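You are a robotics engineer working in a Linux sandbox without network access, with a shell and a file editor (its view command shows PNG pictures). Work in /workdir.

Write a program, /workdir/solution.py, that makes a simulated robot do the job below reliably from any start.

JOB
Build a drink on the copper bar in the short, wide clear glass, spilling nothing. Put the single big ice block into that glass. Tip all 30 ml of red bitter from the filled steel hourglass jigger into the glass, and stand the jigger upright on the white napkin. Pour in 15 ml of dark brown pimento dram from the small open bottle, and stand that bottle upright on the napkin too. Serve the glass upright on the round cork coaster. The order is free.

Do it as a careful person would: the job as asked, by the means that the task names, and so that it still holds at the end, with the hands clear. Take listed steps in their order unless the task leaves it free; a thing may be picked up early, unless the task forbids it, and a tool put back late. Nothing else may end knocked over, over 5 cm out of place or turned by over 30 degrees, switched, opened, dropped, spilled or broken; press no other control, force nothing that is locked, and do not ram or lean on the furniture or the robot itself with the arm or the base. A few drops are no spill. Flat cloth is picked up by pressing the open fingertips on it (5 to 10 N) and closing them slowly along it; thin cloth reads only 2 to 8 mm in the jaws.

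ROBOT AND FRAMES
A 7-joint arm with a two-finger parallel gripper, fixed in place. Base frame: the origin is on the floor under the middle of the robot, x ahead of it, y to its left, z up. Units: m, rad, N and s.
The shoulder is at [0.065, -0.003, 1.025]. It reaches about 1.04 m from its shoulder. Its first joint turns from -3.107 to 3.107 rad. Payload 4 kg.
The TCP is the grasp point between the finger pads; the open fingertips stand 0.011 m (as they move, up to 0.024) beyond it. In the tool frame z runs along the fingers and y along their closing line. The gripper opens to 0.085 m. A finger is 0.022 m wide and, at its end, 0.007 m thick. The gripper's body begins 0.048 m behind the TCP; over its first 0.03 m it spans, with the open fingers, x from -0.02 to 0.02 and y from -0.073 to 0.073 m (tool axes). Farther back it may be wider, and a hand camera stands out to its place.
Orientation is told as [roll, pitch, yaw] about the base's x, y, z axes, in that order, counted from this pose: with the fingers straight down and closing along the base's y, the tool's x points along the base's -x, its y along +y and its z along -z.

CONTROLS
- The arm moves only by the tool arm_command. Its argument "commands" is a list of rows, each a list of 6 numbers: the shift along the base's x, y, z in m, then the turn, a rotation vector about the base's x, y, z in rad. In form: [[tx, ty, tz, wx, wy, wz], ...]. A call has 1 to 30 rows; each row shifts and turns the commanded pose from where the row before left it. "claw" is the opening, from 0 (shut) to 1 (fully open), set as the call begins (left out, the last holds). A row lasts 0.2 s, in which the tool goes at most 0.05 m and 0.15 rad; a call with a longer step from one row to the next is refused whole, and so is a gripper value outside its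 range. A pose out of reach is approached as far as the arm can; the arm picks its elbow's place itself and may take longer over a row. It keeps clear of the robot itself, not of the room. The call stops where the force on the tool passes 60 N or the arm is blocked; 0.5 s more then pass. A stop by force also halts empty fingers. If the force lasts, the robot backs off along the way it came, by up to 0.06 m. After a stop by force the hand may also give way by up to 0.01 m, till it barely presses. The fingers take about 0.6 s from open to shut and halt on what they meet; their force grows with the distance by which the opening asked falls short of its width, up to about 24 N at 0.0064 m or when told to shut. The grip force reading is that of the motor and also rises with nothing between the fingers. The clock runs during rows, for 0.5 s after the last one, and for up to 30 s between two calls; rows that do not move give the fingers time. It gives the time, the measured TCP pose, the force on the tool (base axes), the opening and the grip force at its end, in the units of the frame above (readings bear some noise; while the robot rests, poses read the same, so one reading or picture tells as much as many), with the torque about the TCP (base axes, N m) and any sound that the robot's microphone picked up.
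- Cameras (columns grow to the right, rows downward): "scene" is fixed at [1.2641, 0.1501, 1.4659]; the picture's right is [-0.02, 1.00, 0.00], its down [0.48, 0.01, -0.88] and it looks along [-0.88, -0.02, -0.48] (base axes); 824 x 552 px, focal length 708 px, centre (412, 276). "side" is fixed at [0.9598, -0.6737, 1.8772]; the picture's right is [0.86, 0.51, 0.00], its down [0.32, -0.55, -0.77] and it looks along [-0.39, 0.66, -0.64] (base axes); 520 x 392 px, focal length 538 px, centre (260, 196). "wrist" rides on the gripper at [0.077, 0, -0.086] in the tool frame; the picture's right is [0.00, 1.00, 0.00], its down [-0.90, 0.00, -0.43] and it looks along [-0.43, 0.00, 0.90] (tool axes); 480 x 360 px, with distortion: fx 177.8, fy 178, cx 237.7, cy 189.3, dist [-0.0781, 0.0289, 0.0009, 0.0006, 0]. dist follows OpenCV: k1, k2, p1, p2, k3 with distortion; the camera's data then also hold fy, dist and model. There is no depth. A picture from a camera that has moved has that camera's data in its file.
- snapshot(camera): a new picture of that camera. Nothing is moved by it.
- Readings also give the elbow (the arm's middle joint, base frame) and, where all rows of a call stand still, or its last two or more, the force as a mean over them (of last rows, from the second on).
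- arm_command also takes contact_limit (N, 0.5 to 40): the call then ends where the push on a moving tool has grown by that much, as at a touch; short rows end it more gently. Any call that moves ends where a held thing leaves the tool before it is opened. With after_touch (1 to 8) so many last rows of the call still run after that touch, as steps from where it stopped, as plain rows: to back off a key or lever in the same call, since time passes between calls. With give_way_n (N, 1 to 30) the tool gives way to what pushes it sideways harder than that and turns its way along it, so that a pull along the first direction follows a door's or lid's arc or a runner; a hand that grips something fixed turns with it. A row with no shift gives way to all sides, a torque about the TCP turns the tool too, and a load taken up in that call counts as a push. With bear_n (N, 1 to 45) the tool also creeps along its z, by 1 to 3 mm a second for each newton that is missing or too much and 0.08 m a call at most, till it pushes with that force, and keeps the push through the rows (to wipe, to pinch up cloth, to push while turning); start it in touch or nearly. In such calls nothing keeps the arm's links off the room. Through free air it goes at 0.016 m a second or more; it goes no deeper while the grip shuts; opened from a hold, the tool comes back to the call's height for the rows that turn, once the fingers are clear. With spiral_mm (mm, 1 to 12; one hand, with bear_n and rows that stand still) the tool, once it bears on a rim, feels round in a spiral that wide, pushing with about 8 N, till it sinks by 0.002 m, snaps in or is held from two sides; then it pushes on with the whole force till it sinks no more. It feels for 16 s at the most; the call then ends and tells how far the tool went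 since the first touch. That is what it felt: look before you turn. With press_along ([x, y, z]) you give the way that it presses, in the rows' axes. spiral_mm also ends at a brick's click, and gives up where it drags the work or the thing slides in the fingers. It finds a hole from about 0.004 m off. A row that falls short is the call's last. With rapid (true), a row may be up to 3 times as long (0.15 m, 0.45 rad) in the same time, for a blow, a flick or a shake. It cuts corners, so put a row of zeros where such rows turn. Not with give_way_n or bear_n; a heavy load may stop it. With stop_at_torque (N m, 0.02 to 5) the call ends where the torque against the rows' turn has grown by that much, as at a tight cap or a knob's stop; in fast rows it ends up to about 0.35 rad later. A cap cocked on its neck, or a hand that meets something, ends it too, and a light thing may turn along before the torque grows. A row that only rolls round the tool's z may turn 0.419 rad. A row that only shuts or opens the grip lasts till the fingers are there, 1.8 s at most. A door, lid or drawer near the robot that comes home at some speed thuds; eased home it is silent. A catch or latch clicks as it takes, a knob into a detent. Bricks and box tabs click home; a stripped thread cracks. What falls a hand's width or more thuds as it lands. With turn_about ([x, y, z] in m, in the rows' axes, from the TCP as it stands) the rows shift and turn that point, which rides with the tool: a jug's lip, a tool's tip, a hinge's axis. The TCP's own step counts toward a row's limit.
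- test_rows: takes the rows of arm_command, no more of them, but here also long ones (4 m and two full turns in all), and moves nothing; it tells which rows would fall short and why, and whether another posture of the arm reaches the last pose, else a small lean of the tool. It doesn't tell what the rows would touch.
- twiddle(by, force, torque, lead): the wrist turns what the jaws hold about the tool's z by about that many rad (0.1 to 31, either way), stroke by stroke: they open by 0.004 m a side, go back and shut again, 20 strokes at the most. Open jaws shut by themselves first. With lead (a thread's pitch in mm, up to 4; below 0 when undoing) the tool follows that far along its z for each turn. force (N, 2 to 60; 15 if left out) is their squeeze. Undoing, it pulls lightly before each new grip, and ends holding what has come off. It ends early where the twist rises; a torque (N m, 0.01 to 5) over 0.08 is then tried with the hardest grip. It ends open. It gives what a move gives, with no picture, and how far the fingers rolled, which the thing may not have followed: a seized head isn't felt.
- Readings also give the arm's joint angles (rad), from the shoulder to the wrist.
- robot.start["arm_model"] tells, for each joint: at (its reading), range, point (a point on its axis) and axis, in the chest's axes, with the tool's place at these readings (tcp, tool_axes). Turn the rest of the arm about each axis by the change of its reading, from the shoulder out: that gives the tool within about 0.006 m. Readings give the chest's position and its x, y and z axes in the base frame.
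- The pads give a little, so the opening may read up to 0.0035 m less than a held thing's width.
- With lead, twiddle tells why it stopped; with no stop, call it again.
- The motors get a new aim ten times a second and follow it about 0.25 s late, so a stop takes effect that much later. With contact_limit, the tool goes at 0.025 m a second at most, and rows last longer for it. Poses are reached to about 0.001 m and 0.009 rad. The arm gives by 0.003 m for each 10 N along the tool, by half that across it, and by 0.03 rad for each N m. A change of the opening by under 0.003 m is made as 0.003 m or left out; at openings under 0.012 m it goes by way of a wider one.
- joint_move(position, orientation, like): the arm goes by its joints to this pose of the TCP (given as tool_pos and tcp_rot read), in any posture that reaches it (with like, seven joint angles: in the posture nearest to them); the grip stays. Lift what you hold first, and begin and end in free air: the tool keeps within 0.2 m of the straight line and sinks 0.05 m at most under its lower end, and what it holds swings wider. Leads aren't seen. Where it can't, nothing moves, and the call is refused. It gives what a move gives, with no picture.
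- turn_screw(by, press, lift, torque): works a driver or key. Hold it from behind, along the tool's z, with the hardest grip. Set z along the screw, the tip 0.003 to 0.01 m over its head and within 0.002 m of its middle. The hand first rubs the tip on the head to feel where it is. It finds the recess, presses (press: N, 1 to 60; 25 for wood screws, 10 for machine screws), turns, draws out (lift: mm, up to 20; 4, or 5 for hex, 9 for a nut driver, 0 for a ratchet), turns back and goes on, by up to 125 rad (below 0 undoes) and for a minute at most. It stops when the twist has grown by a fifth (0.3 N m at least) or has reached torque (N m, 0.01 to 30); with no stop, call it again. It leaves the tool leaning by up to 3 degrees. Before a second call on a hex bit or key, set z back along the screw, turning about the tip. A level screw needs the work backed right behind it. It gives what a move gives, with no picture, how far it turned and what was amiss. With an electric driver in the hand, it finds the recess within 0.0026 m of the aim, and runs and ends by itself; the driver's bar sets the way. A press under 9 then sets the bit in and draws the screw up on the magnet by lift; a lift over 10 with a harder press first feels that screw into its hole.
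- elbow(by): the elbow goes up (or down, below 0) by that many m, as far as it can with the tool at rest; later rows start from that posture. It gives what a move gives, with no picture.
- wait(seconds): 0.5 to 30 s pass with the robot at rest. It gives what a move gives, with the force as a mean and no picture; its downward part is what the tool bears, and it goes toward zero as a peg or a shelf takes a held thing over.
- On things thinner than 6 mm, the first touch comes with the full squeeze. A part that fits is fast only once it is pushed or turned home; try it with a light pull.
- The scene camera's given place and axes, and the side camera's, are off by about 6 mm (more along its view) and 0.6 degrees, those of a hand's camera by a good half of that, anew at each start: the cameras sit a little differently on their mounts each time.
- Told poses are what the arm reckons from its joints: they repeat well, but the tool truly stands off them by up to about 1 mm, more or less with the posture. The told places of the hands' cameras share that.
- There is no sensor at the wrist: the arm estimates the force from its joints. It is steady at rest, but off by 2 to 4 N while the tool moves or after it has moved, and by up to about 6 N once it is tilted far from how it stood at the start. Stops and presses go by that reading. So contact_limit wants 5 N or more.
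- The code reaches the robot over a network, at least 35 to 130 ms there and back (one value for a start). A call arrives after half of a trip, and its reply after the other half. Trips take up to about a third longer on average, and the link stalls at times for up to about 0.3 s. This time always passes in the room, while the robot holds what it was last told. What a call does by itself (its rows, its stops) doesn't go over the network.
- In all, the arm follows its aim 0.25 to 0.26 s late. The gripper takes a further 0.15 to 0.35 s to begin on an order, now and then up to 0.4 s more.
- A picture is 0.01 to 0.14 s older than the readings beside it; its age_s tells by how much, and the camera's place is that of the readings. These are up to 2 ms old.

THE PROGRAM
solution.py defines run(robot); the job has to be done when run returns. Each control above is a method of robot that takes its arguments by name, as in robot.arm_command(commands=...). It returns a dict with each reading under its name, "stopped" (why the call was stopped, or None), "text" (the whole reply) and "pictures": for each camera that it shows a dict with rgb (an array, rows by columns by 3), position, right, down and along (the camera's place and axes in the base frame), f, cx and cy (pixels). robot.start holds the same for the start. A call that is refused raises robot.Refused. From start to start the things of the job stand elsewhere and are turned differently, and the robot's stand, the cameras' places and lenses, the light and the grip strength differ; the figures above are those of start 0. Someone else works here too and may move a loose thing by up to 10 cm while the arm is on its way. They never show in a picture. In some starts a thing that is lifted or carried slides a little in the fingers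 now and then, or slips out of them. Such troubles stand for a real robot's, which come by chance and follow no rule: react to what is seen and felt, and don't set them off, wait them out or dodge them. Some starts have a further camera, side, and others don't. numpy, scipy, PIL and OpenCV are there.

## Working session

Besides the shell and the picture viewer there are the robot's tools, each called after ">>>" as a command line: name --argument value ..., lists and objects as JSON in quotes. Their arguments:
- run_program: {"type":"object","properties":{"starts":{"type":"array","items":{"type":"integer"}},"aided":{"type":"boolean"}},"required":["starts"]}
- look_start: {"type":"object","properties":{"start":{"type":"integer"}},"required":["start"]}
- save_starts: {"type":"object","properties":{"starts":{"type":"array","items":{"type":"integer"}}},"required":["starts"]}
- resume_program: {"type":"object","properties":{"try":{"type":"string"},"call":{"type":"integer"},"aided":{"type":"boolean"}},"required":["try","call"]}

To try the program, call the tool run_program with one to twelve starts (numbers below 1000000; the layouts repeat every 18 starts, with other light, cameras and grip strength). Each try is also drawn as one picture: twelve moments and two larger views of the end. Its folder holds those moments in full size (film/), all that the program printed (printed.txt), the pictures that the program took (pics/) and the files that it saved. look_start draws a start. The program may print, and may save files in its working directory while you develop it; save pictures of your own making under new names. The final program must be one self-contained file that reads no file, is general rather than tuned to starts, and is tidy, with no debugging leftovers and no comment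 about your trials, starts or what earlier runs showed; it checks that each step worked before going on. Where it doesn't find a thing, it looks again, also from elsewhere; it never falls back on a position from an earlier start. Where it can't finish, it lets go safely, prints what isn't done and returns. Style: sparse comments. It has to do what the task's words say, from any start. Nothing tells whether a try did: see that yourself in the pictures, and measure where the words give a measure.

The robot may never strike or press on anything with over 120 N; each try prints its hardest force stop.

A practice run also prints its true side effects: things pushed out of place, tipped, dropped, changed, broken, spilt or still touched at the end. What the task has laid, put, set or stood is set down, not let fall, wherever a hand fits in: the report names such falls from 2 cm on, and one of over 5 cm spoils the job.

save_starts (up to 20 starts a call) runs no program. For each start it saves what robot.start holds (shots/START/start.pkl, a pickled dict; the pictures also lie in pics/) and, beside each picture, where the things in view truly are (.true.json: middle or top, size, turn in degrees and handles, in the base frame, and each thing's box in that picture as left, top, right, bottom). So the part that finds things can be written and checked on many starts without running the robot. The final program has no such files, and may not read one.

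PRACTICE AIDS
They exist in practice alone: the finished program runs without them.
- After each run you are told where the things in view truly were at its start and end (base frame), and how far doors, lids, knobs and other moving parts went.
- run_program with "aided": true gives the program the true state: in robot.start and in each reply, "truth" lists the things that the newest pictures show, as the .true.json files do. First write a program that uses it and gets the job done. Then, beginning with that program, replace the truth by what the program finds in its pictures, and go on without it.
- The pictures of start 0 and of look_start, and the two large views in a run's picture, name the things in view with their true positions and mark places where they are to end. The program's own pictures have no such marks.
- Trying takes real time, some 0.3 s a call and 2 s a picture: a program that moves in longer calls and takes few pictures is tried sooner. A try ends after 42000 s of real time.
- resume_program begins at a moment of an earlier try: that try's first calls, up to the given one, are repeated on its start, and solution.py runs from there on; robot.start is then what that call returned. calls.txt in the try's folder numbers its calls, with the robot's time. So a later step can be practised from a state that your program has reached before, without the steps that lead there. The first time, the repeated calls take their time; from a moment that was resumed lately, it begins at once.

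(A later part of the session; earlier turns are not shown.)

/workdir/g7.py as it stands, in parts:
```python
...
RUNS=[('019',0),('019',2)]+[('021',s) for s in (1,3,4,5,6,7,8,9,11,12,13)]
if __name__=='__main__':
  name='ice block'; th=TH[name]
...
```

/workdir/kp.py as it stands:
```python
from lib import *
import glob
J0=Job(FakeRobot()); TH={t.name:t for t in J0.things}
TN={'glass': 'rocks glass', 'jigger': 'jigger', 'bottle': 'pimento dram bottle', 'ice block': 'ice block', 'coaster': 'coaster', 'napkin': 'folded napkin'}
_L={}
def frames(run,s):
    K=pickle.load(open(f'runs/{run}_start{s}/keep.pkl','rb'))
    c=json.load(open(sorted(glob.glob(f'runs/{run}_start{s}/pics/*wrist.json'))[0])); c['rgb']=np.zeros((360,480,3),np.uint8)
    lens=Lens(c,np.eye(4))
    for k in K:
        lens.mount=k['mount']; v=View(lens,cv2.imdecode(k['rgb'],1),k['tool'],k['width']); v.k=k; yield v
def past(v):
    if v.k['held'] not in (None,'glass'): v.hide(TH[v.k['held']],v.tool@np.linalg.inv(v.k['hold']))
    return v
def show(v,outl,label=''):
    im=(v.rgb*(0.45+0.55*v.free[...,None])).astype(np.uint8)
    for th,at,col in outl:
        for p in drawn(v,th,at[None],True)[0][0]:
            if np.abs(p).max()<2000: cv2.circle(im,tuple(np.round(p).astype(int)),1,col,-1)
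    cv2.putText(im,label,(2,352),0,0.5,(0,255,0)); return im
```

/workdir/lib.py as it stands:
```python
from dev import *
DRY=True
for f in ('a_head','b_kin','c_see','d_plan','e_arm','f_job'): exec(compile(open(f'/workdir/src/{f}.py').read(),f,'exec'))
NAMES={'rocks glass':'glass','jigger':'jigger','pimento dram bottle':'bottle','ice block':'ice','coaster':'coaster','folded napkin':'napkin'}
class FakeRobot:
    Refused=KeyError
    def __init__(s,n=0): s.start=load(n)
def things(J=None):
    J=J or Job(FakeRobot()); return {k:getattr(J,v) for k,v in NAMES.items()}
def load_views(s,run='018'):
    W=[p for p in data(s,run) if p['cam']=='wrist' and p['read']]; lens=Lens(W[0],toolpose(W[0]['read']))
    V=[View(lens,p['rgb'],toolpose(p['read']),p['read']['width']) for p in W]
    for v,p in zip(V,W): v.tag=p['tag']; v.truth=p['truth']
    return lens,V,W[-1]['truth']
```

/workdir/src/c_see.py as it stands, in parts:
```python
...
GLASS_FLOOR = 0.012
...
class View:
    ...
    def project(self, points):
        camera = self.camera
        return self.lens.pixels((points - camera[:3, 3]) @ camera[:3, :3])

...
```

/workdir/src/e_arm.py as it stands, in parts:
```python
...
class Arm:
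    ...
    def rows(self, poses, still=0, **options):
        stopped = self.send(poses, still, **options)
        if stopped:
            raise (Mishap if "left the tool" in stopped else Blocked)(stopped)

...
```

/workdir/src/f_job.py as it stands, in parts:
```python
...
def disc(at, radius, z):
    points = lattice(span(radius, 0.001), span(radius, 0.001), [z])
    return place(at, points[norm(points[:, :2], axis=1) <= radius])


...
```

>>> run_program --starts '[0,2,3,5,9,10,12,13,14,15,16,17]' --aided true

```text
start 0: the program ran to its end; ended at 471 s after 382 calls; force stops 0; side effects: rocks glass tipped; spilled 42 ml or g; rocks glass is still touched; ice block is still touched; something was spilt; picture: runs/022_start0/film.png
truly, at the start (base frame, m): ice block middle [0.704, 0.167, 0.976], turned -93.0 degrees; rocks glass top [0.421, 0.162, 0.957], turned 90.0 degrees; jigger middle [0.375, 0.298, 1.006], turned 153.0 degrees; rocks glass middle [0.421, 0.162, 0.986], turned 90.0 degrees; folded napkin middle [0.627, 0.427, 0.948], turned -83.0 degrees; pimento dram bottle middle [0.489, -0.184, 1.04], turned 33.0 degrees; coaster middle [0.52, 0.02, 0.948], turned 166.0 degrees; medium shaker tin middle [0.325, 0.457, 1.03], turned 90.0 degrees; shaker lid middle [0.434, 0.478, 1.082], turned 90.0 degrees; cobbler shaker middle [0.435, 0.478, 0.998], turned 90.0 degrees; cut mixing glass middle [0.325, 0.554, 1.013], turned 90.0 degrees; large shaker tin middle [0.404, 0.58, 1.034], turned 90.0 degrees; salt tube cap middle [0.365, 0.646, 1.026], turned 90.0 degrees; dropper cap middle [0.415, 0.641, 1.005], turned 90.0 degrees; salt tube middle [0.365, 0.646, 0.989], turned 90.0 degrees; dropper cap middle [0.455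, 0.644, 1.005], turned 110.0 degrees
truly, at the end (base frame, m): ice block middle [0.669, 0.026, 1.322], turned -82.0 degrees; rocks glass top [0.72, 0.026, 1.357], turned 93.0 degrees; jigger middle [0.569, 0.355, 1.013], turned -178.0 degrees; rocks glass middle [0.695, 0.025, 1.341], turned 93.0 degrees; folded napkin middle [0.627, 0.427, 0.948], turned -83.0 degrees; pimento dram bottle middle [0.66, 0.475, 1.047], turned 113.0 degrees; coaster middle [0.52, 0.019, 0.948], turned 166.0 degrees; cocktail strainer middle [0.68, 0.029, 0.952], turned 102.0 degrees; ice cube middle [0.65, -0.163, 0.962], turned 87.0 degrees; ice cube middle [0.691, -0.186, 0.962], turned 28.0 degrees; ice cube middle [0.609, -0.186, 0.962], turned 158.0 degrees; ice tub middle [0.65, -0.21, 0.976], turned 90.0 degrees; ice cube middle [0.65, -0.21, 0.962], turned 89.0 degrees; mixing tin middle [0.378, 0.046, 1.009], turned 90.0 degrees
truly, parts that move: torch igniter slides from 0 (shut) to 4 (open) mm: -0 at the start, -0 to -0 on the way, -0 at the end; torch gas knob turns from 0 (shut) to 90 (open) degrees: 0 at the start, 0 to 0 on the way, 0 at the end
The drink is built and served.

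start 2: the program ran to its end; ended at 452 s after 374 calls; force stops 0; side effects: none; picture: runs/022_start2/film.png
truly, at the start (base frame, m): ice block middle [0.65, 0.03, 0.976], turned 90.0 degrees; rocks glass top [0.496, 0.022, 0.957], turned 104.0 degrees; jigger middle [0.47, 0.238, 1.006], turned 80.0 degrees; rocks glass middle [0.496, 0.022, 0.986], turned 104.0 degrees; folded napkin middle [0.759, 0.248, 0.948], turned -88.0 degrees; pimento dram bottle middle [0.598, -0.334, 1.04], turned 20.0 degrees; coaster middle [0.63, -0.07, 0.948], turned 90.0 degrees; medium shaker tin middle [0.425, 0.357, 1.03], turned 90.0 degrees; shaker lid middle [0.534, 0.378, 1.082], turned 90.0 degrees; cut mixing glass middle [0.425, 0.454, 1.013], turned 90.0 degrees; cobbler shaker middle [0.535, 0.378, 0.998], turned 90.0 degrees; large shaker tin middle [0.503, 0.48, 1.034], turned 90.0 degrees; salt tube cap middle [0.465, 0.547, 1.026], turned 90.0 degrees; mixing tin middle [0.478, -0.053, 1.009], turned 90.0 degrees; dropper cap middle [0.515, 0.541, 1.005], turned 90.0 degrees; salt tube middle [0.465, 0.547, 0.989], turned 90.0 degrees
truly, at the end (base frame, m): ice block middle [0.63, -0.073, 0.994], turned 85.0 degrees; rocks glass top [0.63, -0.073, 0.963], turned 103.0 degrees; jigger middle [0.693, 0.181, 1.013], turned 9.0 degrees; rocks glass middle [0.63, -0.073, 0.992], turned 103.0 degrees; folded napkin middle [0.759, 0.248, 0.948], turned -88.0 degrees; pimento dram bottle middle [0.799, 0.25, 1.047], turned 73.0 degrees; coaster middle [0.63, -0.07, 0.948], turned 90.0 degrees; mixing tin middle [0.478, -0.053, 1.009], turned 90.0 degrees; cocktail strainer middle [0.78, -0.071, 0.952], turned 102.0 degrees; shaker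 lid middle [0.534, 0.378, 1.082], turned 90.0 degrees; ice tongs middle [0.94, 0.146, 0.957], turned 90.0 degrees; vermouth bottle stopper middle [0.95, 0.35, 1.266], turned 90.0 degrees; cobbler shaker middle [0.535, 0.378, 0.998], turned 90.0 degrees; vermouth bottle middle [0.95, 0.35, 1.106], turned 90.0 degrees; medium shaker tin middle [0.425, 0.357, 1.03], turned 90.0 degrees; ice cube middle [0.75, -0.263, 0.962], turned 87.0 degrees
truly, parts that move: torch igniter slides from 0 (shut) to 4 (open) mm: -0 at the start, -0 to -0 on the way, -0 at the end; torch gas knob turns from 0 (shut) to 90 (open) degrees: 0 at the start, 0 to 0 on the way, 0 at the end
The drink is built and served.

start 3: the program ran to its end; ended at 472 s after 360 calls; force stops 0; side effects: none; picture: runs/022_start3/film.png
truly, at the start (base frame, m): ice block middle [0.567, 0.12, 0.976], turned 30.0 degrees; rocks glass top [0.471, 0.162, 0.957], turned 90.0 degrees; jigger middle [0.399, 0.278, 1.006], turned -66.0 degrees; rocks glass middle [0.471, 0.162, 0.986], turned 90.0 degrees; folded napkin middle [0.703, 0.328, 0.948], turned -87.0 degrees; pimento dram bottle middle [0.554, -0.262, 1.04], turned -83.0 degrees; coaster middle [0.556, 0.016, 0.948], turned -2.0 degrees; mixing tin middle [0.428, 0.047, 1.009], turned 90.0 degrees; tall jigger middle [0.392, -0.302, 1.013], turned 90.0 degrees; torch gas knob middle [0.365, -0.373, 1.076], turned to 0.0 degrees (shut 0.0, open 90.0)
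truly, at the end (base frame, m): ice block middle [0.557, 0.014, 0.994], turned 33.0 degrees; rocks glass top [0.557, 0.015, 0.963], turned 3.0 degrees; jigger middle [0.638, 0.262, 1.013], turned 157.0 degrees; rocks glass middle [0.557, 0.015, 0.992], turned 3.0 degrees; folded napkin middle [0.703, 0.328, 0.948], turned -87.0 degrees; pimento dram bottle middle [0.741, 0.329, 1.047], turned -23.0 degrees; coaster middle [0.556, 0.016, 0.948], turned -2.0 degrees; mixing tin middle [0.428, 0.047, 1.009], turned 90.0 degrees; cocktail strainer middle [0.73, 0.029, 0.952], turned 102.0 degrees; ice tongs middle [0.89, 0.246, 0.957], turned 90.0 degrees; shaker lid middle [0.484, 0.478, 1.082], turned 90.0 degrees; ice cube middle [0.7, -0.163, 0.962], turned 87.0 degrees; vermouth bottle stopper middle [0.9, 0.45, 1.266], turned 90.0 degrees; ice cube middle [0.659, -0.186, 0.962], turned 158.0 degrees; cobbler shaker middle [0.485, 0.478, 0.998], turned 90.0 degrees; vermouth bottle middle [0.9, 0.45, 1.106], turned 90.0 degrees
truly, parts that move: torch gas knob turns from 0 (shut) to 90 (open) degrees: 0 at the start, 0 to 0 on the way, 0 at the end; torch igniter slides from 0 (shut) to 4 (open) mm: -0 at the start, -0 to -0 on the way, -0 at the end
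The drink is built and served.

start 5: the program ran to its end; ended at 462 s after 362 calls; force stops 0; side effects: none; picture: runs/022_start5/film.png
truly, at the start (base frame, m): ice block middle [0.574, 0.034, 0.976], turned -150.0 degrees; rocks glass top [0.471, 0.062, 0.957], turned 90.0 degrees; jigger middle [0.405, 0.227, 1.006], turned -139.0 degrees; rocks glass middle [0.471, 0.062, 0.986], turned 90.0 degrees; folded napkin middle [0.698, 0.242, 0.948], turned 38.0 degrees; pimento dram bottle middle [0.55, -0.2, 1.04], turned 90.0 degrees; coaster middle [0.58, -0.07, 0.948], turned 90.0 degrees; mixing tin middle [0.428, -0.053, 1.009], turned 90.0 degrees; medium shaker tin middle [0.375, 0.357, 1.03], turned 90.0 degrees; shaker lid middle [0.484, 0.378, 1.082], turned 90.0 degrees; cobbler shaker middle [0.485, 0.378, 0.998], turned 90.0 degrees
truly, at the end (base frame, m): ice block middle [0.584, -0.073, 0.994], turned -130.0 degrees; rocks glass top [0.584, -0.074, 0.963], turned 176.0 degrees; jigger middle [0.687, 0.155, 1.013], turned -123.0 degrees; rocks glass middle [0.584, -0.074, 0.992], turned 176.0 degrees; folded napkin middle [0.698, 0.242, 0.948], turned 38.0 degrees; pimento dram bottle middle [0.73, 0.267, 1.047], turned 112.0 degrees; coaster middle [0.58, -0.07, 0.948], turned 90.0 degrees; cocktail strainer middle [0.73, -0.071, 0.952], turned 102.0 degrees; mixing tin middle [0.428, -0.053, 1.009], turned 90.0 degrees; ice tongs middle [0.89, 0.146, 0.957], turned 90.0 degrees; vermouth bottle stopper middle [0.9, 0.35, 1.266], turned 90.0 degrees; ice cube middle [0.7, -0.263, 0.962], turned 87.0 degrees; shaker lid middle [0.484, 0.378, 1.082], turned 90.0 degrees; vermouth bottle middle [0.9, 0.35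, 1.106], turned 90.0 degrees; ice cube middle [0.659, -0.286, 0.962], turned 158.0 degrees; ice cube middle [0.741, -0.286, 0.962], turned 28.0 degrees
truly, parts that move: torch igniter slides from 0 (shut) to 4 (open) mm: -0 at the start, -0 to -0 on the way, -0 at the end; torch gas knob turns from 0 (shut) to 90 (open) degrees: 0 at the start, 0 to 0 on the way, 0 at the end
The drink is built and served.

start 9: the program ran to its end; ended at 505 s after 402 calls; force stops 0; side effects: none; picture: runs/022_start9/film.png
truly, at the start (base frame, m): ice block middle [0.563, 0.037, 0.976], turned 151.0 degrees; rocks glass top [0.525, 0.132, 0.957], turned -19.0 degrees; jigger middle [0.441, 0.187, 1.006], turned -39.0 degrees; rocks glass middle [0.525, 0.132, 0.987], turned -19.0 degrees; folded napkin middle [0.682, 0.34, 0.948], turned 44.0 degrees; pimento dram bottle middle [0.555, -0.337, 1.04], turned -87.0 degrees; coaster middle [0.579, -0.13, 0.948], turned 15.0 degrees; medium shaker tin middle [0.375, 0.357, 1.03], turned 90.0 degrees; shaker lid middle [0.484, 0.378, 1.082], turned 90.0 degrees; cut mixing glass middle [0.375, 0.454, 1.013], turned 90.0 degrees; cobbler shaker middle [0.485, 0.378, 0.998], turned 90.0 degrees; large shaker tin middle [0.454, 0.48, 1.034], turned 90.0 degrees; salt tube cap middle [0.415, 0.546, 1.026], turned 90.0 degrees; dropper cap middle [0.465, 0.541, 1.005], turned 90.0 degrees; salt tube middle [0.415, 0.546, 0.989], turned 90.0 degrees; mixing tin middle [0.428, -0.054, 1.009], turned 90.0 degrees
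truly, at the end (base frame, m): ice block middle [0.584, -0.132, 0.994], turned 139.0 degrees; rocks glass top [0.584, -0.132, 0.963], turned -16.0 degrees; jigger middle [0.682, 0.238, 1.013], turned -11.0 degrees; rocks glass middle [0.584, -0.132, 0.992], turned -16.0 degrees; folded napkin middle [0.682, 0.34, 0.948], turned 44.0 degrees; pimento dram bottle middle [0.711, 0.367, 1.047], turned 9.0 degrees; coaster middle [0.583, -0.131, 0.948], turned 16.0 degrees; vermouth bottle stopper middle [0.9, 0.35, 1.266], turned 90.0 degrees; ice tongs middle [0.89, 0.146, 0.957], turned 90.0 degrees; shaker lid middle [0.484, 0.378, 1.082], turned 90.0 degrees; vermouth bottle middle [0.9, 0.35, 1.106], turned 90.0 degrees; cocktail strainer middle [0.73, -0.071, 0.952], turned 102.0 degrees; mixing tin middle [0.428, -0.054, 1.009], turned 90.0 degrees; cobbler shaker middle [0.485, 0.378, 0.998], turned 90.0 degrees; medium shaker tin middle [0.375, 0.357, 1.03], turned 90.0 degrees; rum bottle stopper middle [0.9, 0.5, 1.173], turned 90.0 degrees
truly, parts that move: torch igniter slides from 0 (shut) to 4 (open) mm: -0 at the start, -0 to -0 on the way, -0 at the end; torch gas knob turns from 0 (shut) to 90 (open) degrees: 0 at the start, 0 to 0 on the way, 0 at the end
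At 15 ml of dram in the glass and its bottle on the napkin: the bottle has slid in the fingers.
The drink is built and served.

start 10: the program ran to its end; ended at 607 s after 638 calls; force stops 0; side effects: none; picture: runs/022_start10/film.png
truly, at the start (base frame, m): ice block middle [0.593, 0.138, 0.976], turned -57.0 degrees; rocks glass top [0.461, 0.178, 0.957], turned -75.0 degrees; jigger middle [0.467, 0.301, 1.006], turned -167.0 degrees; rocks glass middle [0.461, 0.178, 0.986], turned -75.0 degrees; folded napkin middle [0.673, 0.355, 0.948], turned 138.0 degrees; pimento dram bottle middle [0.549, -0.136, 1.04], turned -88.0 degrees; coaster middle [0.558, 0.009, 0.948], turned -26.0 degrees; mixing tin middle [0.428, 0.046, 1.009], turned 90.0 degrees; tall jigger middle [0.392, -0.302, 1.013], turned 90.0 degrees; torch gas knob middle [0.365, -0.374, 1.076], turned to 0.0 degrees (shut 0.0, open 90.0); torch igniter middle [0.365, -0.388, 1.104], slid to -0.0 (shut 0.0, open 0.004)
truly, at the end (base frame, m): ice block middle [0.561, 0.009, 0.994], turned -61.0 degrees; rocks glass top [0.56, 0.009, 0.963], turned -80.0 degrees; jigger middle [0.633, 0.308, 1.013], turned -159.0 degrees; rocks glass middle [0.56, 0.009, 0.992], turned -80.0 degrees; folded napkin middle [0.673, 0.355, 0.948], turned 138.0 degrees; pimento dram bottle middle [0.731, 0.361, 1.047], turned -51.0 degrees; coaster middle [0.558, 0.009, 0.948], turned -26.0 degrees; ice tongs middle [0.89, 0.246, 0.957], turned 90.0 degrees; shaker lid middle [0.484, 0.478, 1.082], turned 90.0 degrees; vermouth bottle middle [0.9, 0.45, 1.106], turned 90.0 degrees; cocktail strainer middle [0.73, 0.029, 0.952], turned 102.0 degrees; cobbler shaker middle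 [0.485, 0.478, 0.998], turned 90.0 degrees; mixing tin middle [0.428, 0.046, 1.009], turned 90.0 degrees; medium shaker tin middle [0.375, 0.457, 1.03], turned 90.0 degrees; large shaker tin middle [0.454, 0.58, 1.034], turned 90.0 degrees
truly, parts that move: torch gas knob turns from 0 (shut) to 90 (open) degrees: 0 at the start, 0 to 0 on the way, 0 at the end; torch igniter slides from 0 (shut) to 4 (open) mm: -0 at the start, -0 to -0 on the way, -0 at the end
The drink is built and served.

start 12: the program ran to its end; ended at 474 s after 362 calls; force stops 0; side effects: none; picture: runs/022_start12/film.png
truly, at the start (base frame, m): ice block middle [0.605, 0.059, 0.976], turned 159.0 degrees; rocks glass top [0.471, 0.062, 0.957], turned 90.0 degrees; jigger middle [0.402, 0.179, 1.006], turned -87.0 degrees; rocks glass middle [0.471, 0.062, 0.986], turned 90.0 degrees; folded napkin middle [0.688, 0.281, 0.948], turned 38.0 degrees; pimento dram bottle middle [0.55, -0.2, 1.04], turned 90.0 degrees; coaster middle [0.58, -0.07, 0.948], turned 90.0 degrees; tall jigger middle [0.392, -0.402, 1.013], turned 90.0 degrees; torch igniter middle [0.365, -0.488, 1.104], slid to -0.0 (shut 0.0, open 0.004); torch gas knob middle [0.365, -0.474, 1.076], turned to 0.0 degrees (shut 0.0, open 90.0); mixing tin middle [0.428, -0.054, 1.009], turned 90.0 degrees; wide jigger middle [0.406, -0.46, 1.005], turned 90.0 degrees; bar torch middle [0.365, -0.54, 1.025], turned 90.0 degrees; red bitter bottle cap middle [0.54, -0.55, 1.235], turned 102.0 degrees
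truly, at the end (base frame, m): ice block middle [0.586, -0.076, 0.994], turned 142.0 degrees; rocks glass top [0.586, -0.074, 0.963], turned 92.0 degrees; jigger middle [0.679, 0.192, 1.013], turned -64.0 degrees; rocks glass middle [0.586, -0.074, 0.992], turned 92.0 degrees; folded napkin middle [0.688, 0.281, 0.948], turned 38.0 degrees; pimento dram bottle middle [0.719, 0.306, 1.047], turned 172.0 degrees; coaster middle [0.58, -0.07, 0.948], turned 90.0 degrees; cocktail strainer middle [0.73, -0.071, 0.952], turned 102.0 degrees; mixing tin middle [0.428, -0.054, 1.009], turned 90.0 degrees; ice tongs middle [0.89, 0.146, 0.957], turned 90.0 degrees; vermouth bottle stopper middle [0.9, 0.35, 1.266], turned 90.0 degrees; shaker lid middle [0.484, 0.378, 1.082], turned 90.0 degrees; vermouth bottle middle [0.9, 0.35, 1.106], turned 90.0 degrees; cobbler shaker middle [0.485, 0.378, 0.998], turned 90.0 degrees; ice cube middle [0.7, -0.263, 0.962], turned 87.0 degrees; medium shaker tin middle [0.375, 0.357, 1.03], turned 90.0 degrees
truly, parts that move: torch igniter slides from 0 (shut) to 4 (open) mm: -0 at the start, -0 to -0 on the way, -0 at the end; torch gas knob turns from 0 (shut) to 90 (open) degrees: 0 at the start, 0 to 0 on the way, 0 at the end
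The drink is built and served.

start 13: the program ran to its end; ended at 570 s after 593 calls; force stops 0; side effects: rocks glass tipped; spilled 45 ml or g; rocks glass is still touched; ice block is still touched; something was spilt; picture: runs/022_start13/film.png
truly, at the start (base frame, m): ice block middle [0.528, 0.126, 0.976], turned 17.0 degrees; rocks glass top [0.412, 0.268, 0.957], turned 48.0 degrees; jigger middle [0.308, 0.326, 1.006], turned 66.0 degrees; rocks glass middle [0.412, 0.268, 0.986], turned 48.0 degrees; folded napkin middle [0.65, 0.462, 0.948], turned -112.0 degrees; pimento dram bottle middle [0.474, -0.333, 1.04], turned -157.0 degrees; coaster middle [0.53, 0.03, 0.948], turned 90.0 degrees; mixing tin middle [0.378, 0.046, 1.009], turned 90.0 degrees; tall jigger middle [0.342, -0.302, 1.013], turned 90.0 degrees; ice cube middle [0.609, -0.186, 0.962], turned 158.0 degrees; torch gas knob middle [0.315, -0.373, 1.076], turned to 0.0 degrees (shut 0.0, open 90.0); torch igniter middle [0.315, -0.388, 1.104], slid to -0.0 (shut 0.0, open 0.004); ice cube middle [0.65, -0.163, 0.962], turned 87.0 degrees; wide jigger middle [0.356, -0.36, 1.005], turned 90.0 degrees; cocktail strainer middle [0.68, 0.029, 0.952], turned 102.0 degrees; ice cube middle [0.609, -0.233, 0.962], turned -153.0 degrees
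truly, at the end (base frame, m): ice block middle [0.667, 0.034, 1.319], turned -172.0 degrees; rocks glass top [0.717, 0.037, 1.354], turned 129.0 degrees; jigger middle [0.624, 0.4, 1.013], turned -4.0 degrees; rocks glass middle [0.692, 0.035, 1.338], turned 129.0 degrees; folded napkin middle [0.65, 0.462, 0.948], turned -112.0 degrees; pimento dram bottle middle [0.705, 0.485, 1.047], turned -32.0 degrees; coaster middle [0.529, 0.03, 0.948], turned 90.0 degrees; cocktail strainer middle [0.68, 0.029, 0.952], turned 102.0 degrees; ice cube middle [0.65, -0.163, 0.962], turned 87.0 degrees; ice cube middle [0.691, -0.186, 0.962], turned 28.0 degrees; ice cube middle [0.609, -0.186, 0.962], turned 158.0 degrees; ice tub middle [0.65, -0.21, 0.976], turned 90.0 degrees; ice cube middle [0.65, -0.21, 0.962], turned 89.0 degrees; mixing tin middle [0.378, 0.046, 1.009], turned 90.0 degrees; ice tongs middle [0.84, 0.246, 0.957], turned 90.0 degrees
truly, parts that move: torch gas knob turns from 0 (shut) to 90 (open) degrees: 0 at the start, 0 to 0 on the way, 0 at the end; torch igniter slides from 0 (shut) to 4 (open) mm: -0 at the start, -0 to -0 on the way, -0 at the end
The drink is built and served.

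start 14: the program ran to its end; ended at 607 s after 583 calls; force stops 0; side effects: none; picture: runs/022_start14/film.png
truly, at the start (base frame, m): ice block middle [0.65, 0.13, 0.976], turned 90.0 degrees; rocks glass top [0.521, 0.162, 0.957], turned 90.0 degrees; jigger middle [0.457, 0.314, 1.006], turned -117.0 degrees; rocks glass middle [0.521, 0.162, 0.986], turned 90.0 degrees; folded napkin middle [0.733, 0.381, 0.948], turned 37.0 degrees; pimento dram bottle middle [0.599, -0.134, 1.04], turned -88.0 degrees; coaster middle [0.63, 0.03, 0.948], turned 90.0 degrees; mixing tin middle [0.478, 0.046, 1.009], turned 90.0 degrees; medium shaker tin middle [0.425, 0.457, 1.03], turned 90.0 degrees; tall jigger middle [0.442, -0.302, 1.013], turned 90.0 degrees
truly, at the end (base frame, m): ice block middle [0.632, 0.028, 0.994], turned 90.0 degrees; rocks glass top [0.632, 0.027, 0.963], turned 100.0 degrees; jigger middle [0.646, 0.396, 1.013], turned -124.0 degrees; rocks glass middle [0.632, 0.027, 0.992], turned 100.0 degrees; folded napkin middle [0.733, 0.381, 0.948], turned 37.0 degrees; pimento dram bottle middle [0.79, 0.372, 1.047], turned -74.0 degrees; coaster middle [0.63, 0.03, 0.948], turned 90.0 degrees; shaker lid middle [0.534, 0.478, 1.082], turned 90.0 degrees; cobbler shaker middle [0.535, 0.478, 0.998], turned 90.0 degrees; vermouth bottle stopper middle [0.95, 0.45, 1.266], turned 90.0 degrees; medium shaker tin middle [0.425, 0.457, 1.03], turned 90.0 degrees; vermouth bottle middle [0.95, 0.45, 1.106], turned 90.0 degrees; mixing tin middle [0.478, 0.046, 1.009], turned 90.0 degrees; large shaker tin middle [0.504, 0.58, 1.034], turned 90.0 degrees; ice tongs middle [0.94, 0.246, 0.957], turned 90.0 degrees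; dropper cap middle [0.594, 0.645, 1.005], turned 130.0 degrees
truly, parts that move: torch igniter slides from 0 (shut) to 4 (open) mm: -0 at the start, -0 to -0 on the way, -0 at the end; torch gas knob turns from 0 (shut) to 90 (open) degrees: 0 at the start, 0 to 0 on the way, 0 at the end
The drink is built and served.

start 15: the program ran to its end; ended at 629 s after 596 calls; force stops 0; side effects: none; picture: runs/022_start15/film.png
truly, at the start (base frame, m): ice block middle [0.561, 0.11, 0.976], turned -97.0 degrees; rocks glass top [0.471, 0.112, 0.957], turned 90.0 degrees; jigger middle [0.469, 0.212, 1.006], turned 49.0 degrees; rocks glass middle [0.471, 0.112, 0.986], turned 90.0 degrees; folded napkin middle [0.676, 0.412, 0.948], turned -163.0 degrees; pimento dram bottle middle [0.54, -0.215, 1.04], turned -111.0 degrees; coaster middle [0.58, -0.02, 0.948], turned 90.0 degrees; mixing tin middle [0.428, -0.003, 1.009], turned 90.0 degrees; tall jigger middle [0.392, -0.352, 1.013], turned 90.0 degrees
truly, at the end (base frame, m): ice block middle [0.582, -0.019, 0.994], turned -92.0 degrees; rocks glass top [0.581, -0.019, 0.963], turned 76.0 degrees; jigger middle [0.632, 0.333, 1.013], turned 74.0 degrees; rocks glass middle [0.581, -0.019, 0.992], turned 76.0 degrees; folded napkin middle [0.676, 0.412, 0.948], turned -163.0 degrees; pimento dram bottle middle [0.701, 0.463, 1.047], turned -23.0 degrees; coaster middle [0.58, -0.02, 0.948], turned 90.0 degrees; shaker lid middle [0.484, 0.428, 1.082], turned 90.0 degrees; vermouth bottle stopper middle [0.9, 0.4, 1.266], turned 90.0 degrees; cobbler shaker middle [0.485, 0.428, 0.998], turned 90.0 degrees; vermouth bottle middle [0.9, 0.4, 1.106], turned 90.0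 degrees; ice tongs middle [0.89, 0.196, 0.957], turned 90.0 degrees; medium shaker tin middle [0.375, 0.407, 1.03], turned 90.0 degrees; mixing tin middle [0.428, -0.003, 1.009], turned 90.0 degrees; cocktail strainer middle [0.73, -0.021, 0.952], turned 102.0 degrees; large shaker tin middle [0.453, 0.53, 1.034], turned 90.0 degrees
truly, parts that move: torch igniter slides from 0 (shut) to 4 (open) mm: -0 at the start, -0 to -0 on the way, -0 at the end; torch gas knob turns from 0 (shut) to 90 (open) degrees: 0 at the start, 0 to 0 on the way, 0 at the end
At the red bitter in the glass and the jigger on the napkin: the glass is not where it was.
The drink is built and served.

start 16: the program ran to its end; ended at 446 s after 345 calls; force stops 0; side effects: none; picture: runs/022_start16/film.png
truly, at the start (base frame, m): ice block middle [0.612, 0.115, 0.976], turned 96.0 degrees; rocks glass top [0.521, 0.162, 0.957], turned 90.0 degrees; jigger middle [0.449, 0.219, 1.006], turned 109.0 degrees; rocks glass middle [0.521, 0.162, 0.986], turned 90.0 degrees; folded napkin middle [0.743, 0.322, 0.948], turned 130.0 degrees; pimento dram bottle middle [0.592, -0.17, 1.04], turned 151.0 degrees; coaster middle [0.62, 0.007, 0.948], turned -3.0 degrees; mixing tin middle [0.478, 0.047, 1.009], turned 90.0 degrees; tall jigger middle [0.442, -0.302, 1.013], turned 90.0 degrees
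truly, at the end (base frame, m): ice block middle [0.619, 0.008, 0.994], turned 91.0 degrees; rocks glass top [0.621, 0.007, 0.963], turned 100.0 degrees; jigger middle [0.696, 0.281, 1.013], turned 134.0 degrees; rocks glass middle [0.621, 0.007, 0.992], turned 100.0 degrees; folded napkin middle [0.743, 0.322, 0.948], turned 130.0 degrees; pimento dram bottle middle [0.803, 0.317, 1.047], turned 169.0 degrees; coaster middle [0.62, 0.007, 0.948], turned -3.0 degrees; ice tongs middle [0.94, 0.246, 0.957], turned 90.0 degrees; vermouth bottle stopper middle [0.95, 0.45, 1.266], turned 90.0 degrees; cocktail strainer middle [0.78, 0.029, 0.952], turned 102.0 degrees; vermouth bottle middle [0.95, 0.45, 1.106], turned 90.0 degrees; shaker lid middle [0.534, 0.478, 1.082], turned 90.0 degrees; mixing tin middle [0.478, 0.047, 1.009], turned 90.0 degrees; cobbler shaker middle [0.535, 0.478, 0.998], turned 90.0 degrees; medium shaker tin middle [0.425, 0.457, 1.03], turned 90.0 degrees; ice cube middle [0.75, -0.163, 0.962], turned 87.0 degrees
truly, parts that move: torch igniter slides from 0 (shut) to 4 (open) mm: -0 at the start, -0 to -0 on the way, -0 at the end; torch gas knob turns from 0 (shut) to 90 (open) degrees: 0 at the start, 0 to 0 on the way, 0 at the end
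The drink is built and served.

start 17: the program ran to its end; ended at 451 s after 379 calls; force stops 0; side effects: none; picture: runs/022_start17/film.png
truly, at the start (base frame, m): ice block middle [0.682, 0.086, 0.976], turned -46.0 degrees; rocks glass top [0.521, 0.062, 0.957], turned 90.0 degrees; jigger middle [0.45, 0.255, 1.006], turned 98.0 degrees; rocks glass middle [0.521, 0.062, 0.986], turned 90.0 degrees; folded napkin middle [0.719, 0.271, 0.948], turned -133.0 degrees; pimento dram bottle middle [0.585, -0.359, 1.04], turned 74.0 degrees; coaster middle [0.605, -0.13, 0.948], turned 62.0 degrees; medium shaker tin middle [0.425, 0.357, 1.03], turned 90.0 degrees; shaker lid middle [0.534, 0.378, 1.082], turned 90.0 degrees; mixing tin middle [0.478, -0.053, 1.009], turned 90.0 degrees; cobbler shaker middle [0.535, 0.378, 0.998], turned 90.0 degrees; cut mixing glass middle [0.425, 0.454, 1.013], turned 90.0 degrees; large shaker tin middle [0.503, 0.48, 1.034], turned 90.0 degrees
truly, at the end (base frame, m): ice block middle [0.608, -0.13, 0.994], turned -21.0 degrees; rocks glass top [0.606, -0.131, 0.963], turned 93.0 degrees; jigger middle [0.623, 0.257, 1.013], turned 70.0 degrees; rocks glass middle [0.606, -0.131, 0.992], turned 93.0 degrees; folded napkin middle [0.719, 0.271, 0.948], turned -133.0 degrees; pimento dram bottle middle [0.775, 0.271, 1.047], turned 143.0 degrees; coaster middle [0.605, -0.13, 0.948], turned 62.0 degrees; shaker lid middle [0.534, 0.378, 1.082], turned 90.0 degrees; mixing tin middle [0.478, -0.053, 1.009], turned 90.0 degrees; cobbler shaker middle [0.535, 0.378, 0.998], turned 90.0 degrees; medium shaker tin middle [0.425, 0.357, 1.03], turned 90.0 degrees; large shaker tin middle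 [0.503, 0.48, 1.034], turned 90.0 degrees; cocktail strainer middle [0.78, -0.071, 0.952], turned 102.0 degrees; ice tongs middle [0.94, 0.146, 0.957], turned 90.0 degrees; vermouth bottle middle [0.95, 0.35, 1.106], turned 90.0 degrees; cut mixing glass middle [0.425, 0.454, 1.013], turned 90.0 degrees
truly, parts that move: torch igniter slides from 0 (shut) to 4 (open) mm: -0 at the start, -0 to -0 on the way, -0 at the end; torch gas knob turns from 0 (shut) to 90 (open) degrees: 0 at the start, 0 to 0 on the way, 0 at the end
The drink is built and served.
```

```bash
cd /workdir; for s in 0 2 3 5 9 10 12 13 14 15 16 17; do echo "== $s $(tail -1 runs/022_start$s/log.txt)"; grep "covered" runs/022_start$s/log.txt | awk '{printf "%s@%s ", $5, $7} END{print ""}' | sed 's/0\.0[0-2]@[78][0-9]\.[0-9] //g; s/0\./\./g' | cut -c1-700; grep "bitter" runs/022_start$s/log.txt | grep -v PRINT| awk '{printf "%.2f ", $5} END{print ""}'; done; tail -8 runs/022_start2/log.txt | cut -c1-200
```

```text
== 0 [382 470.7 10577] END
.03@76.0 .03@78.8 .03@8.8 .04@89.8 .17@9.4 .11@9.4 .11@9.4 .07@9.4 .22@9.4 .31@9.8 .39@9.8 .79@9.8 .53@68.0 .50@68.0 .49@68.0 
0.70 0.23 
== 2 [374 451.5 10696] END
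.03@76.0 .03@78.8 .03@8.8 .03@83.5 .03@85.0 .03@89.2 .02@9.4 .01@91.0 .06@91.6 .14@91.6 .24@91.6 .38@91.6 .48@91.6 .31@68.0 .35@68.0 .52@68.0 .54@91.6 .54@68.0 .37@68.0 .47@68.0 
0.74 0.20 
== 3 [360 472.1 10436] END
.09@88.6 .08@88.6 .11@88.6 .11@88.6 .15@88.6 .30@89.0 .52@89.0 .34@89.0 .58@68.0 .68@68.0 .44@68.0 
0.65 0.08 
== 5 [362 462.0 9585] END
.03@76.0 .03@78.8 .04@8.8 .04@82.4 .04@83.5 .04@84.4 .04@85.0 .04@85.6 .05@86.2 .04@86.8 .04@87.4 .05@88.0 .05@88.6 .04@89.2 .04@89.8 .04@9.4 .03@91.0 .03@91.6 .09@92.2 .23@92.2 .17@92.2 .13@92.2 .30@92.2 .21@92.6 .72@92.6 .44@68.0 .39@68.0 .56@68.0 
0.78 0.28 
== 9 [402 505.4 7022] END
.00@9.4 .00@91.0 .00@91.6 .06@92.2 .02@92.8 .56@93.4 .75@93.4 .72@68.0 .76@68.0 .77@68.0 
0.70 0.17 
== 10 [638 606.9 11629] END
.08@78.8 .03@8.0 .04@8.4 .03@8.4 .03@8.8 .08@81.2 .03@82.8 .06@83.6 .07@86.0 .00@9.0 .00@9.0 .00@9.0 .01@9.0 .00@9.0 .00@9.4 .00@9.4 .00@9.4 .00@9.4 .00@9.4 .01@9.8 .08@9.8 .11@9.8 .27@9.8 .26@9.8 .12@91.2 .18@91.2 .13@91.2 .15@91.2 .11@91.2 .09@91.6 .20@91.6 .46@91.6 .45@91.6 .44@68.0 .28@68.0 .43@68.0 .51@91.6 .34@91.6 .62@68.0 .63@68.0 .52@68.0 
0.63 0.17 
== 12 [362 474.0 10710] END
.01@9.4 .01@91.0 .01@91.6 .01@92.2 .17@92.8 .08@92.8 .17@92.8 .27@92.8 .47@92.8 .74@93.2 .52@68.0 .46@68.0 .51@68.0 
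0.72 0.25 
== 13 [593 569.9 11818] END
.13@78.8 .03@78.8 .03@78.8 .08@78.8 .07@79.2 .10@79.2 .04@79.6 .09@79.6 .04@79.6 .09@79.6 .06@8.0 .14@8.0 .03@8.0 .05@8.0 .12@8.4 .06@8.4 .09@8.8 .13@8.8 .05@8.8 .05@81.2 .11@81.2 .03@81.2 .06@81.2 .06@81.6 .11@81.6 .15@82.0 .07@82.0 .13@82.4 .10@82.4 .20@82.4 .13@82.8 .11@82.8 .09@82.8 .08@83.2 .07@83.2 .16@83.2 .11@83.6 .06@83.6 .22@83.6 .06@84.0 .09@84.0 .10@84.0 .03@84.0 .09@84.4 .06@84.4 .11@84.4 .09@84.8 .16@84.8 .19@84.8 .06@84.8 .05@85.2 .05@85.2 .04@85.6 .15@85.6 .19@85.6 .09@86.0 .16@86.0 .12@86.0 .07@86.4 .17@86.4 .05@86.8 .25@86.8 .04@86.8 .23@86.8 .11@87.2 .14@87.2 .11@87.2 .06@87.6 .11@87.6 .27@87.6 .30@88.0 .28@88.0 .35@88.0 .35@88.0 .35@88.0 .48@88.4 .13@88.4 .06@88.4 .20@88.
0.68 0.15 
== 14 [583 606.4 11843] END
.03@76.0 .05@78.8 .06@8.8 .07@82.4 .06@82.4 .07@82.4 .05@82.4 .06@82.4 .06@82.8 .06@82.8 .06@82.8 .06@82.8 .06@82.8 .06@83.2 .06@83.2 .06@83.2 .06@83.2 .06@83.2 .07@83.6 .06@83.6 .06@83.6 .07@83.6 .07@83.6 .06@84.0 .07@84.0 .06@84.0 .07@84.0 .06@84.0 .07@84.4 .07@84.4 .06@84.4 .07@84.4 .07@84.4 .07@84.8 .07@84.8 .07@84.8 .06@84.8 .07@84.8 .07@85.2 .07@85.2 .07@85.2 .08@85.2 .06@85.2 .07@85.6 .07@85.6 .08@85.6 .08@85.6 .08@85.6 .08@86.0 .08@86.0 .07@86.0 .08@86.0 .07@86.0 .07@86.4 .07@86.4 .08@86.4 .08@86.4 .08@86.4 .07@86.8 .07@86.8 .07@86.8 .07@86.8 .07@86.8 .07@87.2 .07@87.2 .08@87.2 .07@87.2 .07@87.2 .07@87.6 .08@87.6 .08@87.6 .08@87.6 .08@87.6 .07@88.0 .08@88.0 .08@88.0 .08@88.0 .08@88.0
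0.66 0.17 
== 15 [596 629.1 13090] END
.04@76.0 .05@78.8 .06@8.8 .06@8.8 .06@8.8 .06@8.8 .06@8.8 .06@81.2 .07@81.2 .07@81.2 .07@81.2 .07@81.2 .07@81.6 .06@81.6 .07@81.6 .07@81.6 .07@81.6 .06@82.0 .07@82.0 .07@82.0 .07@82.0 .07@82.0 .08@82.4 .06@82.4 .06@82.4 .07@82.4 .06@82.4 .07@82.8 .07@82.8 .06@82.8 .07@82.8 .07@82.8 .08@83.2 .07@83.2 .07@83.2 .07@83.2 .07@83.2 .06@83.6 .06@83.6 .07@83.6 .07@83.6 .07@83.6 .07@84.0 .07@84.0 .08@84.0 .08@84.0 .08@84.0 .08@84.4 .08@84.4 .07@84.4 .08@84.4 .07@84.4 .08@84.8 .07@84.8 .07@84.8 .08@84.8 .08@84.8 .08@85.2 .09@85.2 .09@85.2 .08@85.2 .08@85.2 .08@85.6 .08@85.6 .08@85.6 .07@85.6 .08@85.6 .08@86.0 .08@86.0 .08@86.0 .08@86.0 .13@86.0 .09@86.4 .08@86.4 .09@86.4 .09@86.4 .08@86.4 .08@86.8 .08
0.69 0.21 
== 16 [345 446.3 10603] END
.23@9.4 .08@9.4 .18@9.4 .27@9.4 .60@9.4 .43@68.0 .37@68.0 .36@68.0 .46@9.4 .30@9.4 .64@68.0 .56@68.0 .60@68.0 
0.65 0.18 
== 17 [379 450.7 10878] END
.05@89.8 .26@9.4 .13@9.4 .14@9.4 .07@9.4 .16@9.4 .23@9.8 .06@9.8 .33@9.8 .15@9.8 .41@9.8 .18@91.2 .48@91.2 .39@91.2 .73@68.0 .63@68.0 .52@68.0 
0.79 0.21 
  File "solution.py", line 1451, in _run_dump
    i, Q = arm.chain.postures([T]); _, good = arm.chain.follow(Q, [resample(keys, .04, .15)] * len(Q))
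                                              ~~~~~~~~~~~~~~~~^^^^^^^^^^^^^^^^^^^^^^^^^^^^^^^^^^^^^^^^
  File "solution.py", line 113, in follow
    n = max(len(p) for p in paths)
ValueError: max() iterable argument is empty

[374 451.5 10696] END
```

```bash
cd /workdir; cat > h1.py <<'E'
from kp import *
import tools
def crop(v,n=130,R=.05):
    g=v.k['at']['glass']; uv=v.project(disc(g,R*.76,GLASS_FLOOR)); lo=uv.min(0); hi=uv.max(0); c=(lo+hi)/2; h=(hi-lo).max()/2+2
    M=np.array([[2*h/n,0,c[0]-h],[0,2*h/n,c[1]-h]]); return cv2.warpAffine(v.rgb,M,(n,n),flags=cv2.INTER_NEAREST|cv2.WARP_INVERSE_MAP)
def tilt(v): return np.degrees(np.arccos((v.tool@np.linalg.inv(v.k['hold']))[2,2]))
if __name__=='__main__':
  run=sys.argv[1]; rows=[]
  for s in sys.argv[2:]:
    F=[v for v in frames(run,s) if v.k['held']=='bottle' and v.k['tag'] in('look','covered') and tilt(v)>60]
    hi=[v for v in F if tilt(v)>75]; pre=[v for v in hi if tilt(v)<88][-1]
    pick=[F[0],hi[0],pre]+hi[-3:]+F[-3:]; row=[]
    for v in pick:
        im=crop(v).copy(); cv2.putText(im,'%s %.0f'%(s,tilt(v)),(2,12),0,.4,(0,255,0)); row.append(im)
    rows.append(np.hstack(row))
  cv2.imwrite('v/a.png',np.vstack(rows)[...,::-1])
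E
python h1.py 022 0 2 3 5 9 10 12 13 14 15 16 17
```

```text
(no output)
```

View /workdir/v/a.png

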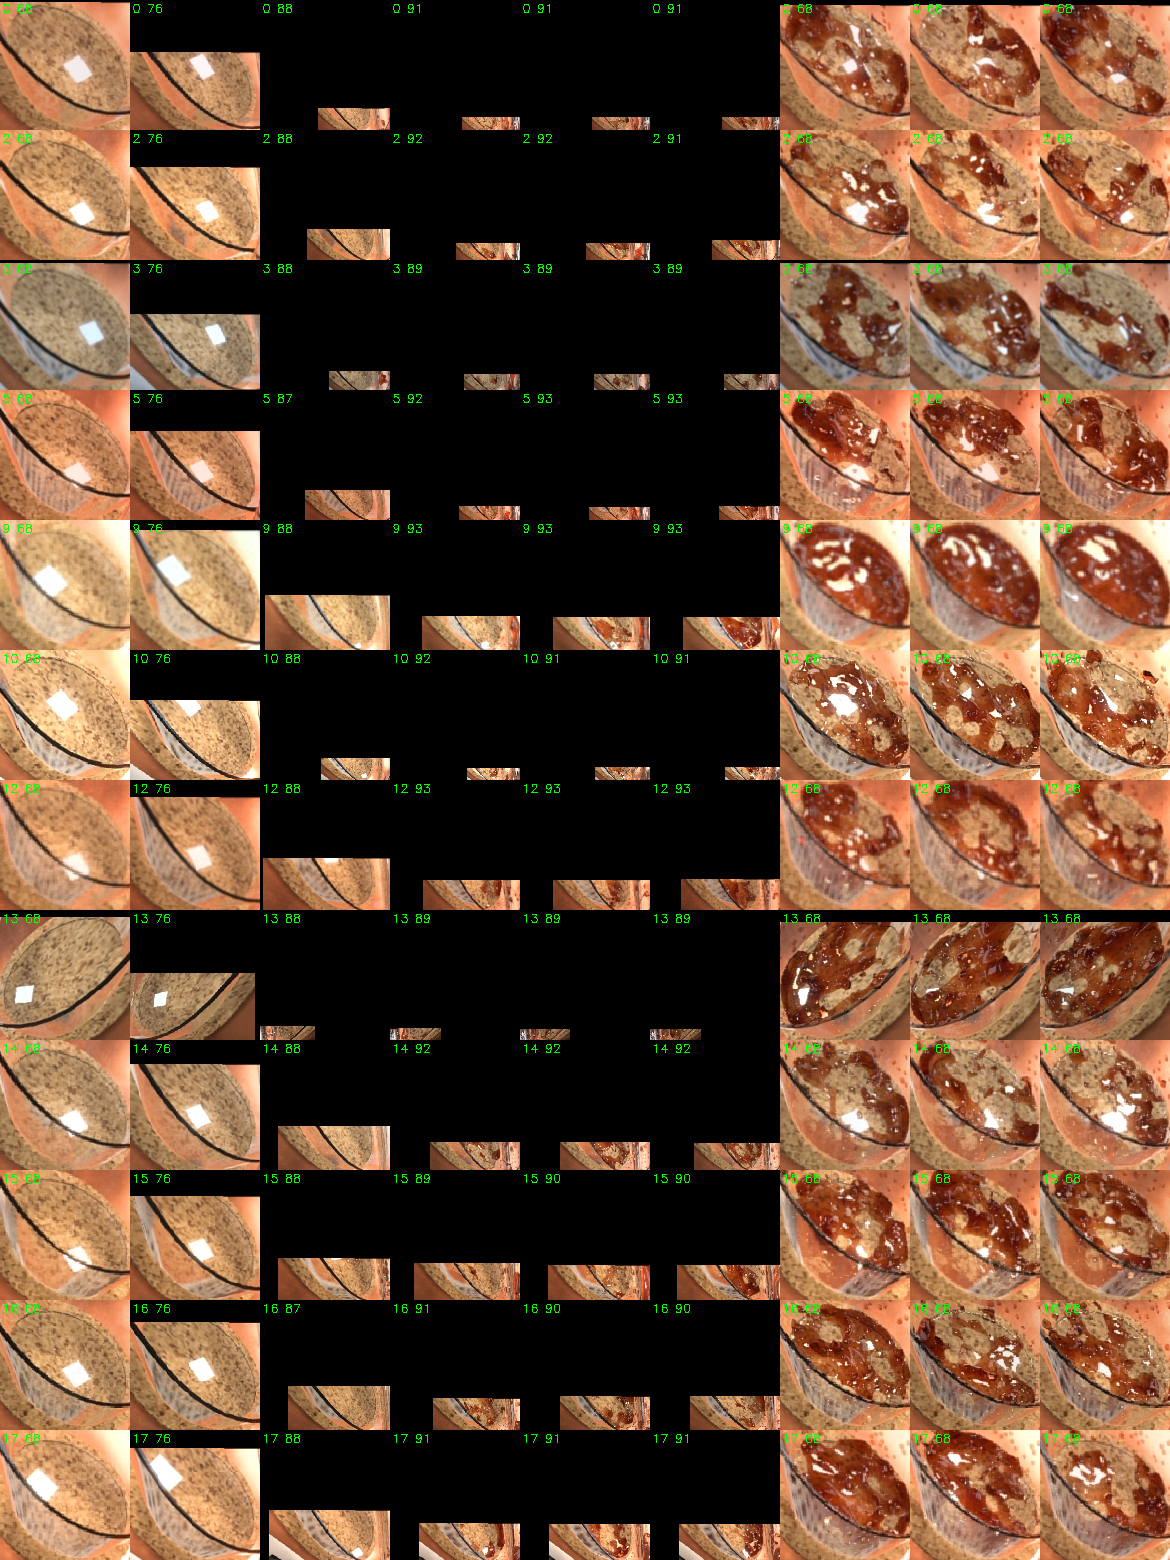

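```bash
cd /workdir; cat > h2.py <<'E'
from h1 import *
rows=[]
for s,idx in ((13,None),(10,None),(9,None),(15,None)):
    F=[v for v in frames('022',s) if v.k['held']=='bottle' and v.k['tag']=='covered' and tilt(v)>70]
    pick=F[:3]+[F[int(i)] for i in np.linspace(4,len(F)-1,9)] if s!=9 else F[-12:]
    ims=[]
    for v in pick:
        uv=v.project(disc(v.k['at']['glass'],.001,GLASS_FLOOR)); x=int(np.clip(uv[0,0]-90,0,300))
        im=v.rgb[:110,x:x+180].copy(); cv2.putText(im,'%s %.1f t%.1f'%(s,tilt(v),v.k['t']),(2,105),0,.4,(0,255,0)); ims.append(im)
    rows+=[np.hstack(ims[:6]),np.hstack(ims[6:])]
cv2.imwrite('v/a.png',np.vstack(rows)[...,::-1])
E
python h2.py; for s in 13 14 15; do grep "covered" runs/022_start$s/log.txt | tail -22| awk '{printf "%s@%s ", $5, $7} END{print ""}'; done; grep -v "REFUSED\|seek\|covered" runs/022_start13/log.txt | awk '/took bottle/{f=1} f' | head -24 | cut -c1-150
```

```text
0.27@87.6 0.30@88.0 0.28@88.0 0.35@88.0 0.35@88.0 0.35@88.0 0.48@88.4 0.13@88.4 0.06@88.4 0.20@88.4 0.08@88.4 0.21@88.8 0.26@88.8 0.17@88.8 0.31@88.8 0.12@88.8 0.20@89.2 0.39@89.2 0.69@89.2 0.76@68.0 0.79@68.0 0.81@68.0 
0.18@91.2 0.21@91.2 0.18@91.2 0.15@91.6 0.41@91.6 0.29@91.6 0.36@91.6 0.28@91.6 0.55@92.0 0.35@92.0 0.36@68.0 0.24@68.0 0.22@68.0 0.33@92.0 0.71@92.0 0.47@68.0 0.46@68.0 0.38@68.0 0.72@92.0 0.46@68.0 0.46@68.0 0.53@68.0 
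0.09@88.0 0.10@88.0 0.10@88.4 0.20@88.4 0.20@88.4 0.24@88.4 0.22@88.4 0.27@88.8 0.22@88.8 0.17@88.8 0.18@88.8 0.16@88.8 0.19@89.2 0.21@89.2 0.18@89.2 0.44@89.2 0.18@89.2 0.34@89.6 0.76@89.6 0.69@68.0 0.64@68.0 0.58@68.0 
[142 220.2 325] took bottle 0.0809
[144 221.6 328] watch 0.59 far 0.37 at -7 dw 0.0 true -1
[146 223.2 332] watch 0.55 far 0.39 at -7 dw 0.0 true -1
[148 224.6 334] watch 0.55 far 0.34 at -5 dw 0.0 true -1
[150 226.0 338] watch 0.57 far 0.37 at -7 dw 0.0 true 0
[152 227.5 340] watch 0.56 far 0.35 at -5 dw 0.0 true -1
[154 228.9 343] watch 0.48 far 0.28 at -7 dw 0.0 true -5
[156 230.3 346] watch 0.56 far 0.37 at -7 dw 0.0 true -5
[158 231.8 350] watch 0.52 far 0.34 at -11 dw 0.0 true -5
[160 233.4 353] watch 0.51 far 0.37 at -13 dw 0.0 true -6
[162 235.0 356] watch 0.51 far 0.27 at -11 dw 0.0 true -4
[164 236.6 359] watch 0.45 far 0.24 at -5 dw 0.0 true -5
[166 238.1 363] watch 0.46 far 0.27 at -7 dw 0.0 true -5
[168 239.5 366] watch 0.46 far 0.36 at -7 dw 0.0 true -4
[170 241.1 369] watch 0.51 far 0.35 at -11 dw 0.0 true -5
[172 242.7 373] watch 0.48 far 0.41 at -7 dw 0.0 true -5
[174 244.4 377] watch 0.47 far 0.42 at -9 dw 0.0 true -4
[176 245.6 380] watch 0.48 far 0.41 at -11 dw 0.0 true -5
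[177 245.6 381] INHAND bottle [ 2.8  0.2 -5.4] dtilt 0 w 0.0809
[177 245.6 381] confirm glass 0.69 seen 1.00 [-2.3  0.3] -> [-2.4  1.3] held z 0.123
[179 247.5 384] INHAND bottle [ 2.2  0.4 -5.3] dtilt 1 w 0.0809
[179 247.5 384] confirm glass 0.55 seen 1.00 [-2.4  1.3] -> [-3.2  0.5] held z 0.122
[181 249.7 438] INHAND bottle [ 3.3  0.2 -5.3] dtilt 0 w 0.0809
[183 251.3 570] INHAND bottle [ 3.   0.4 -5.4] dtilt 1 w 0.0809
```

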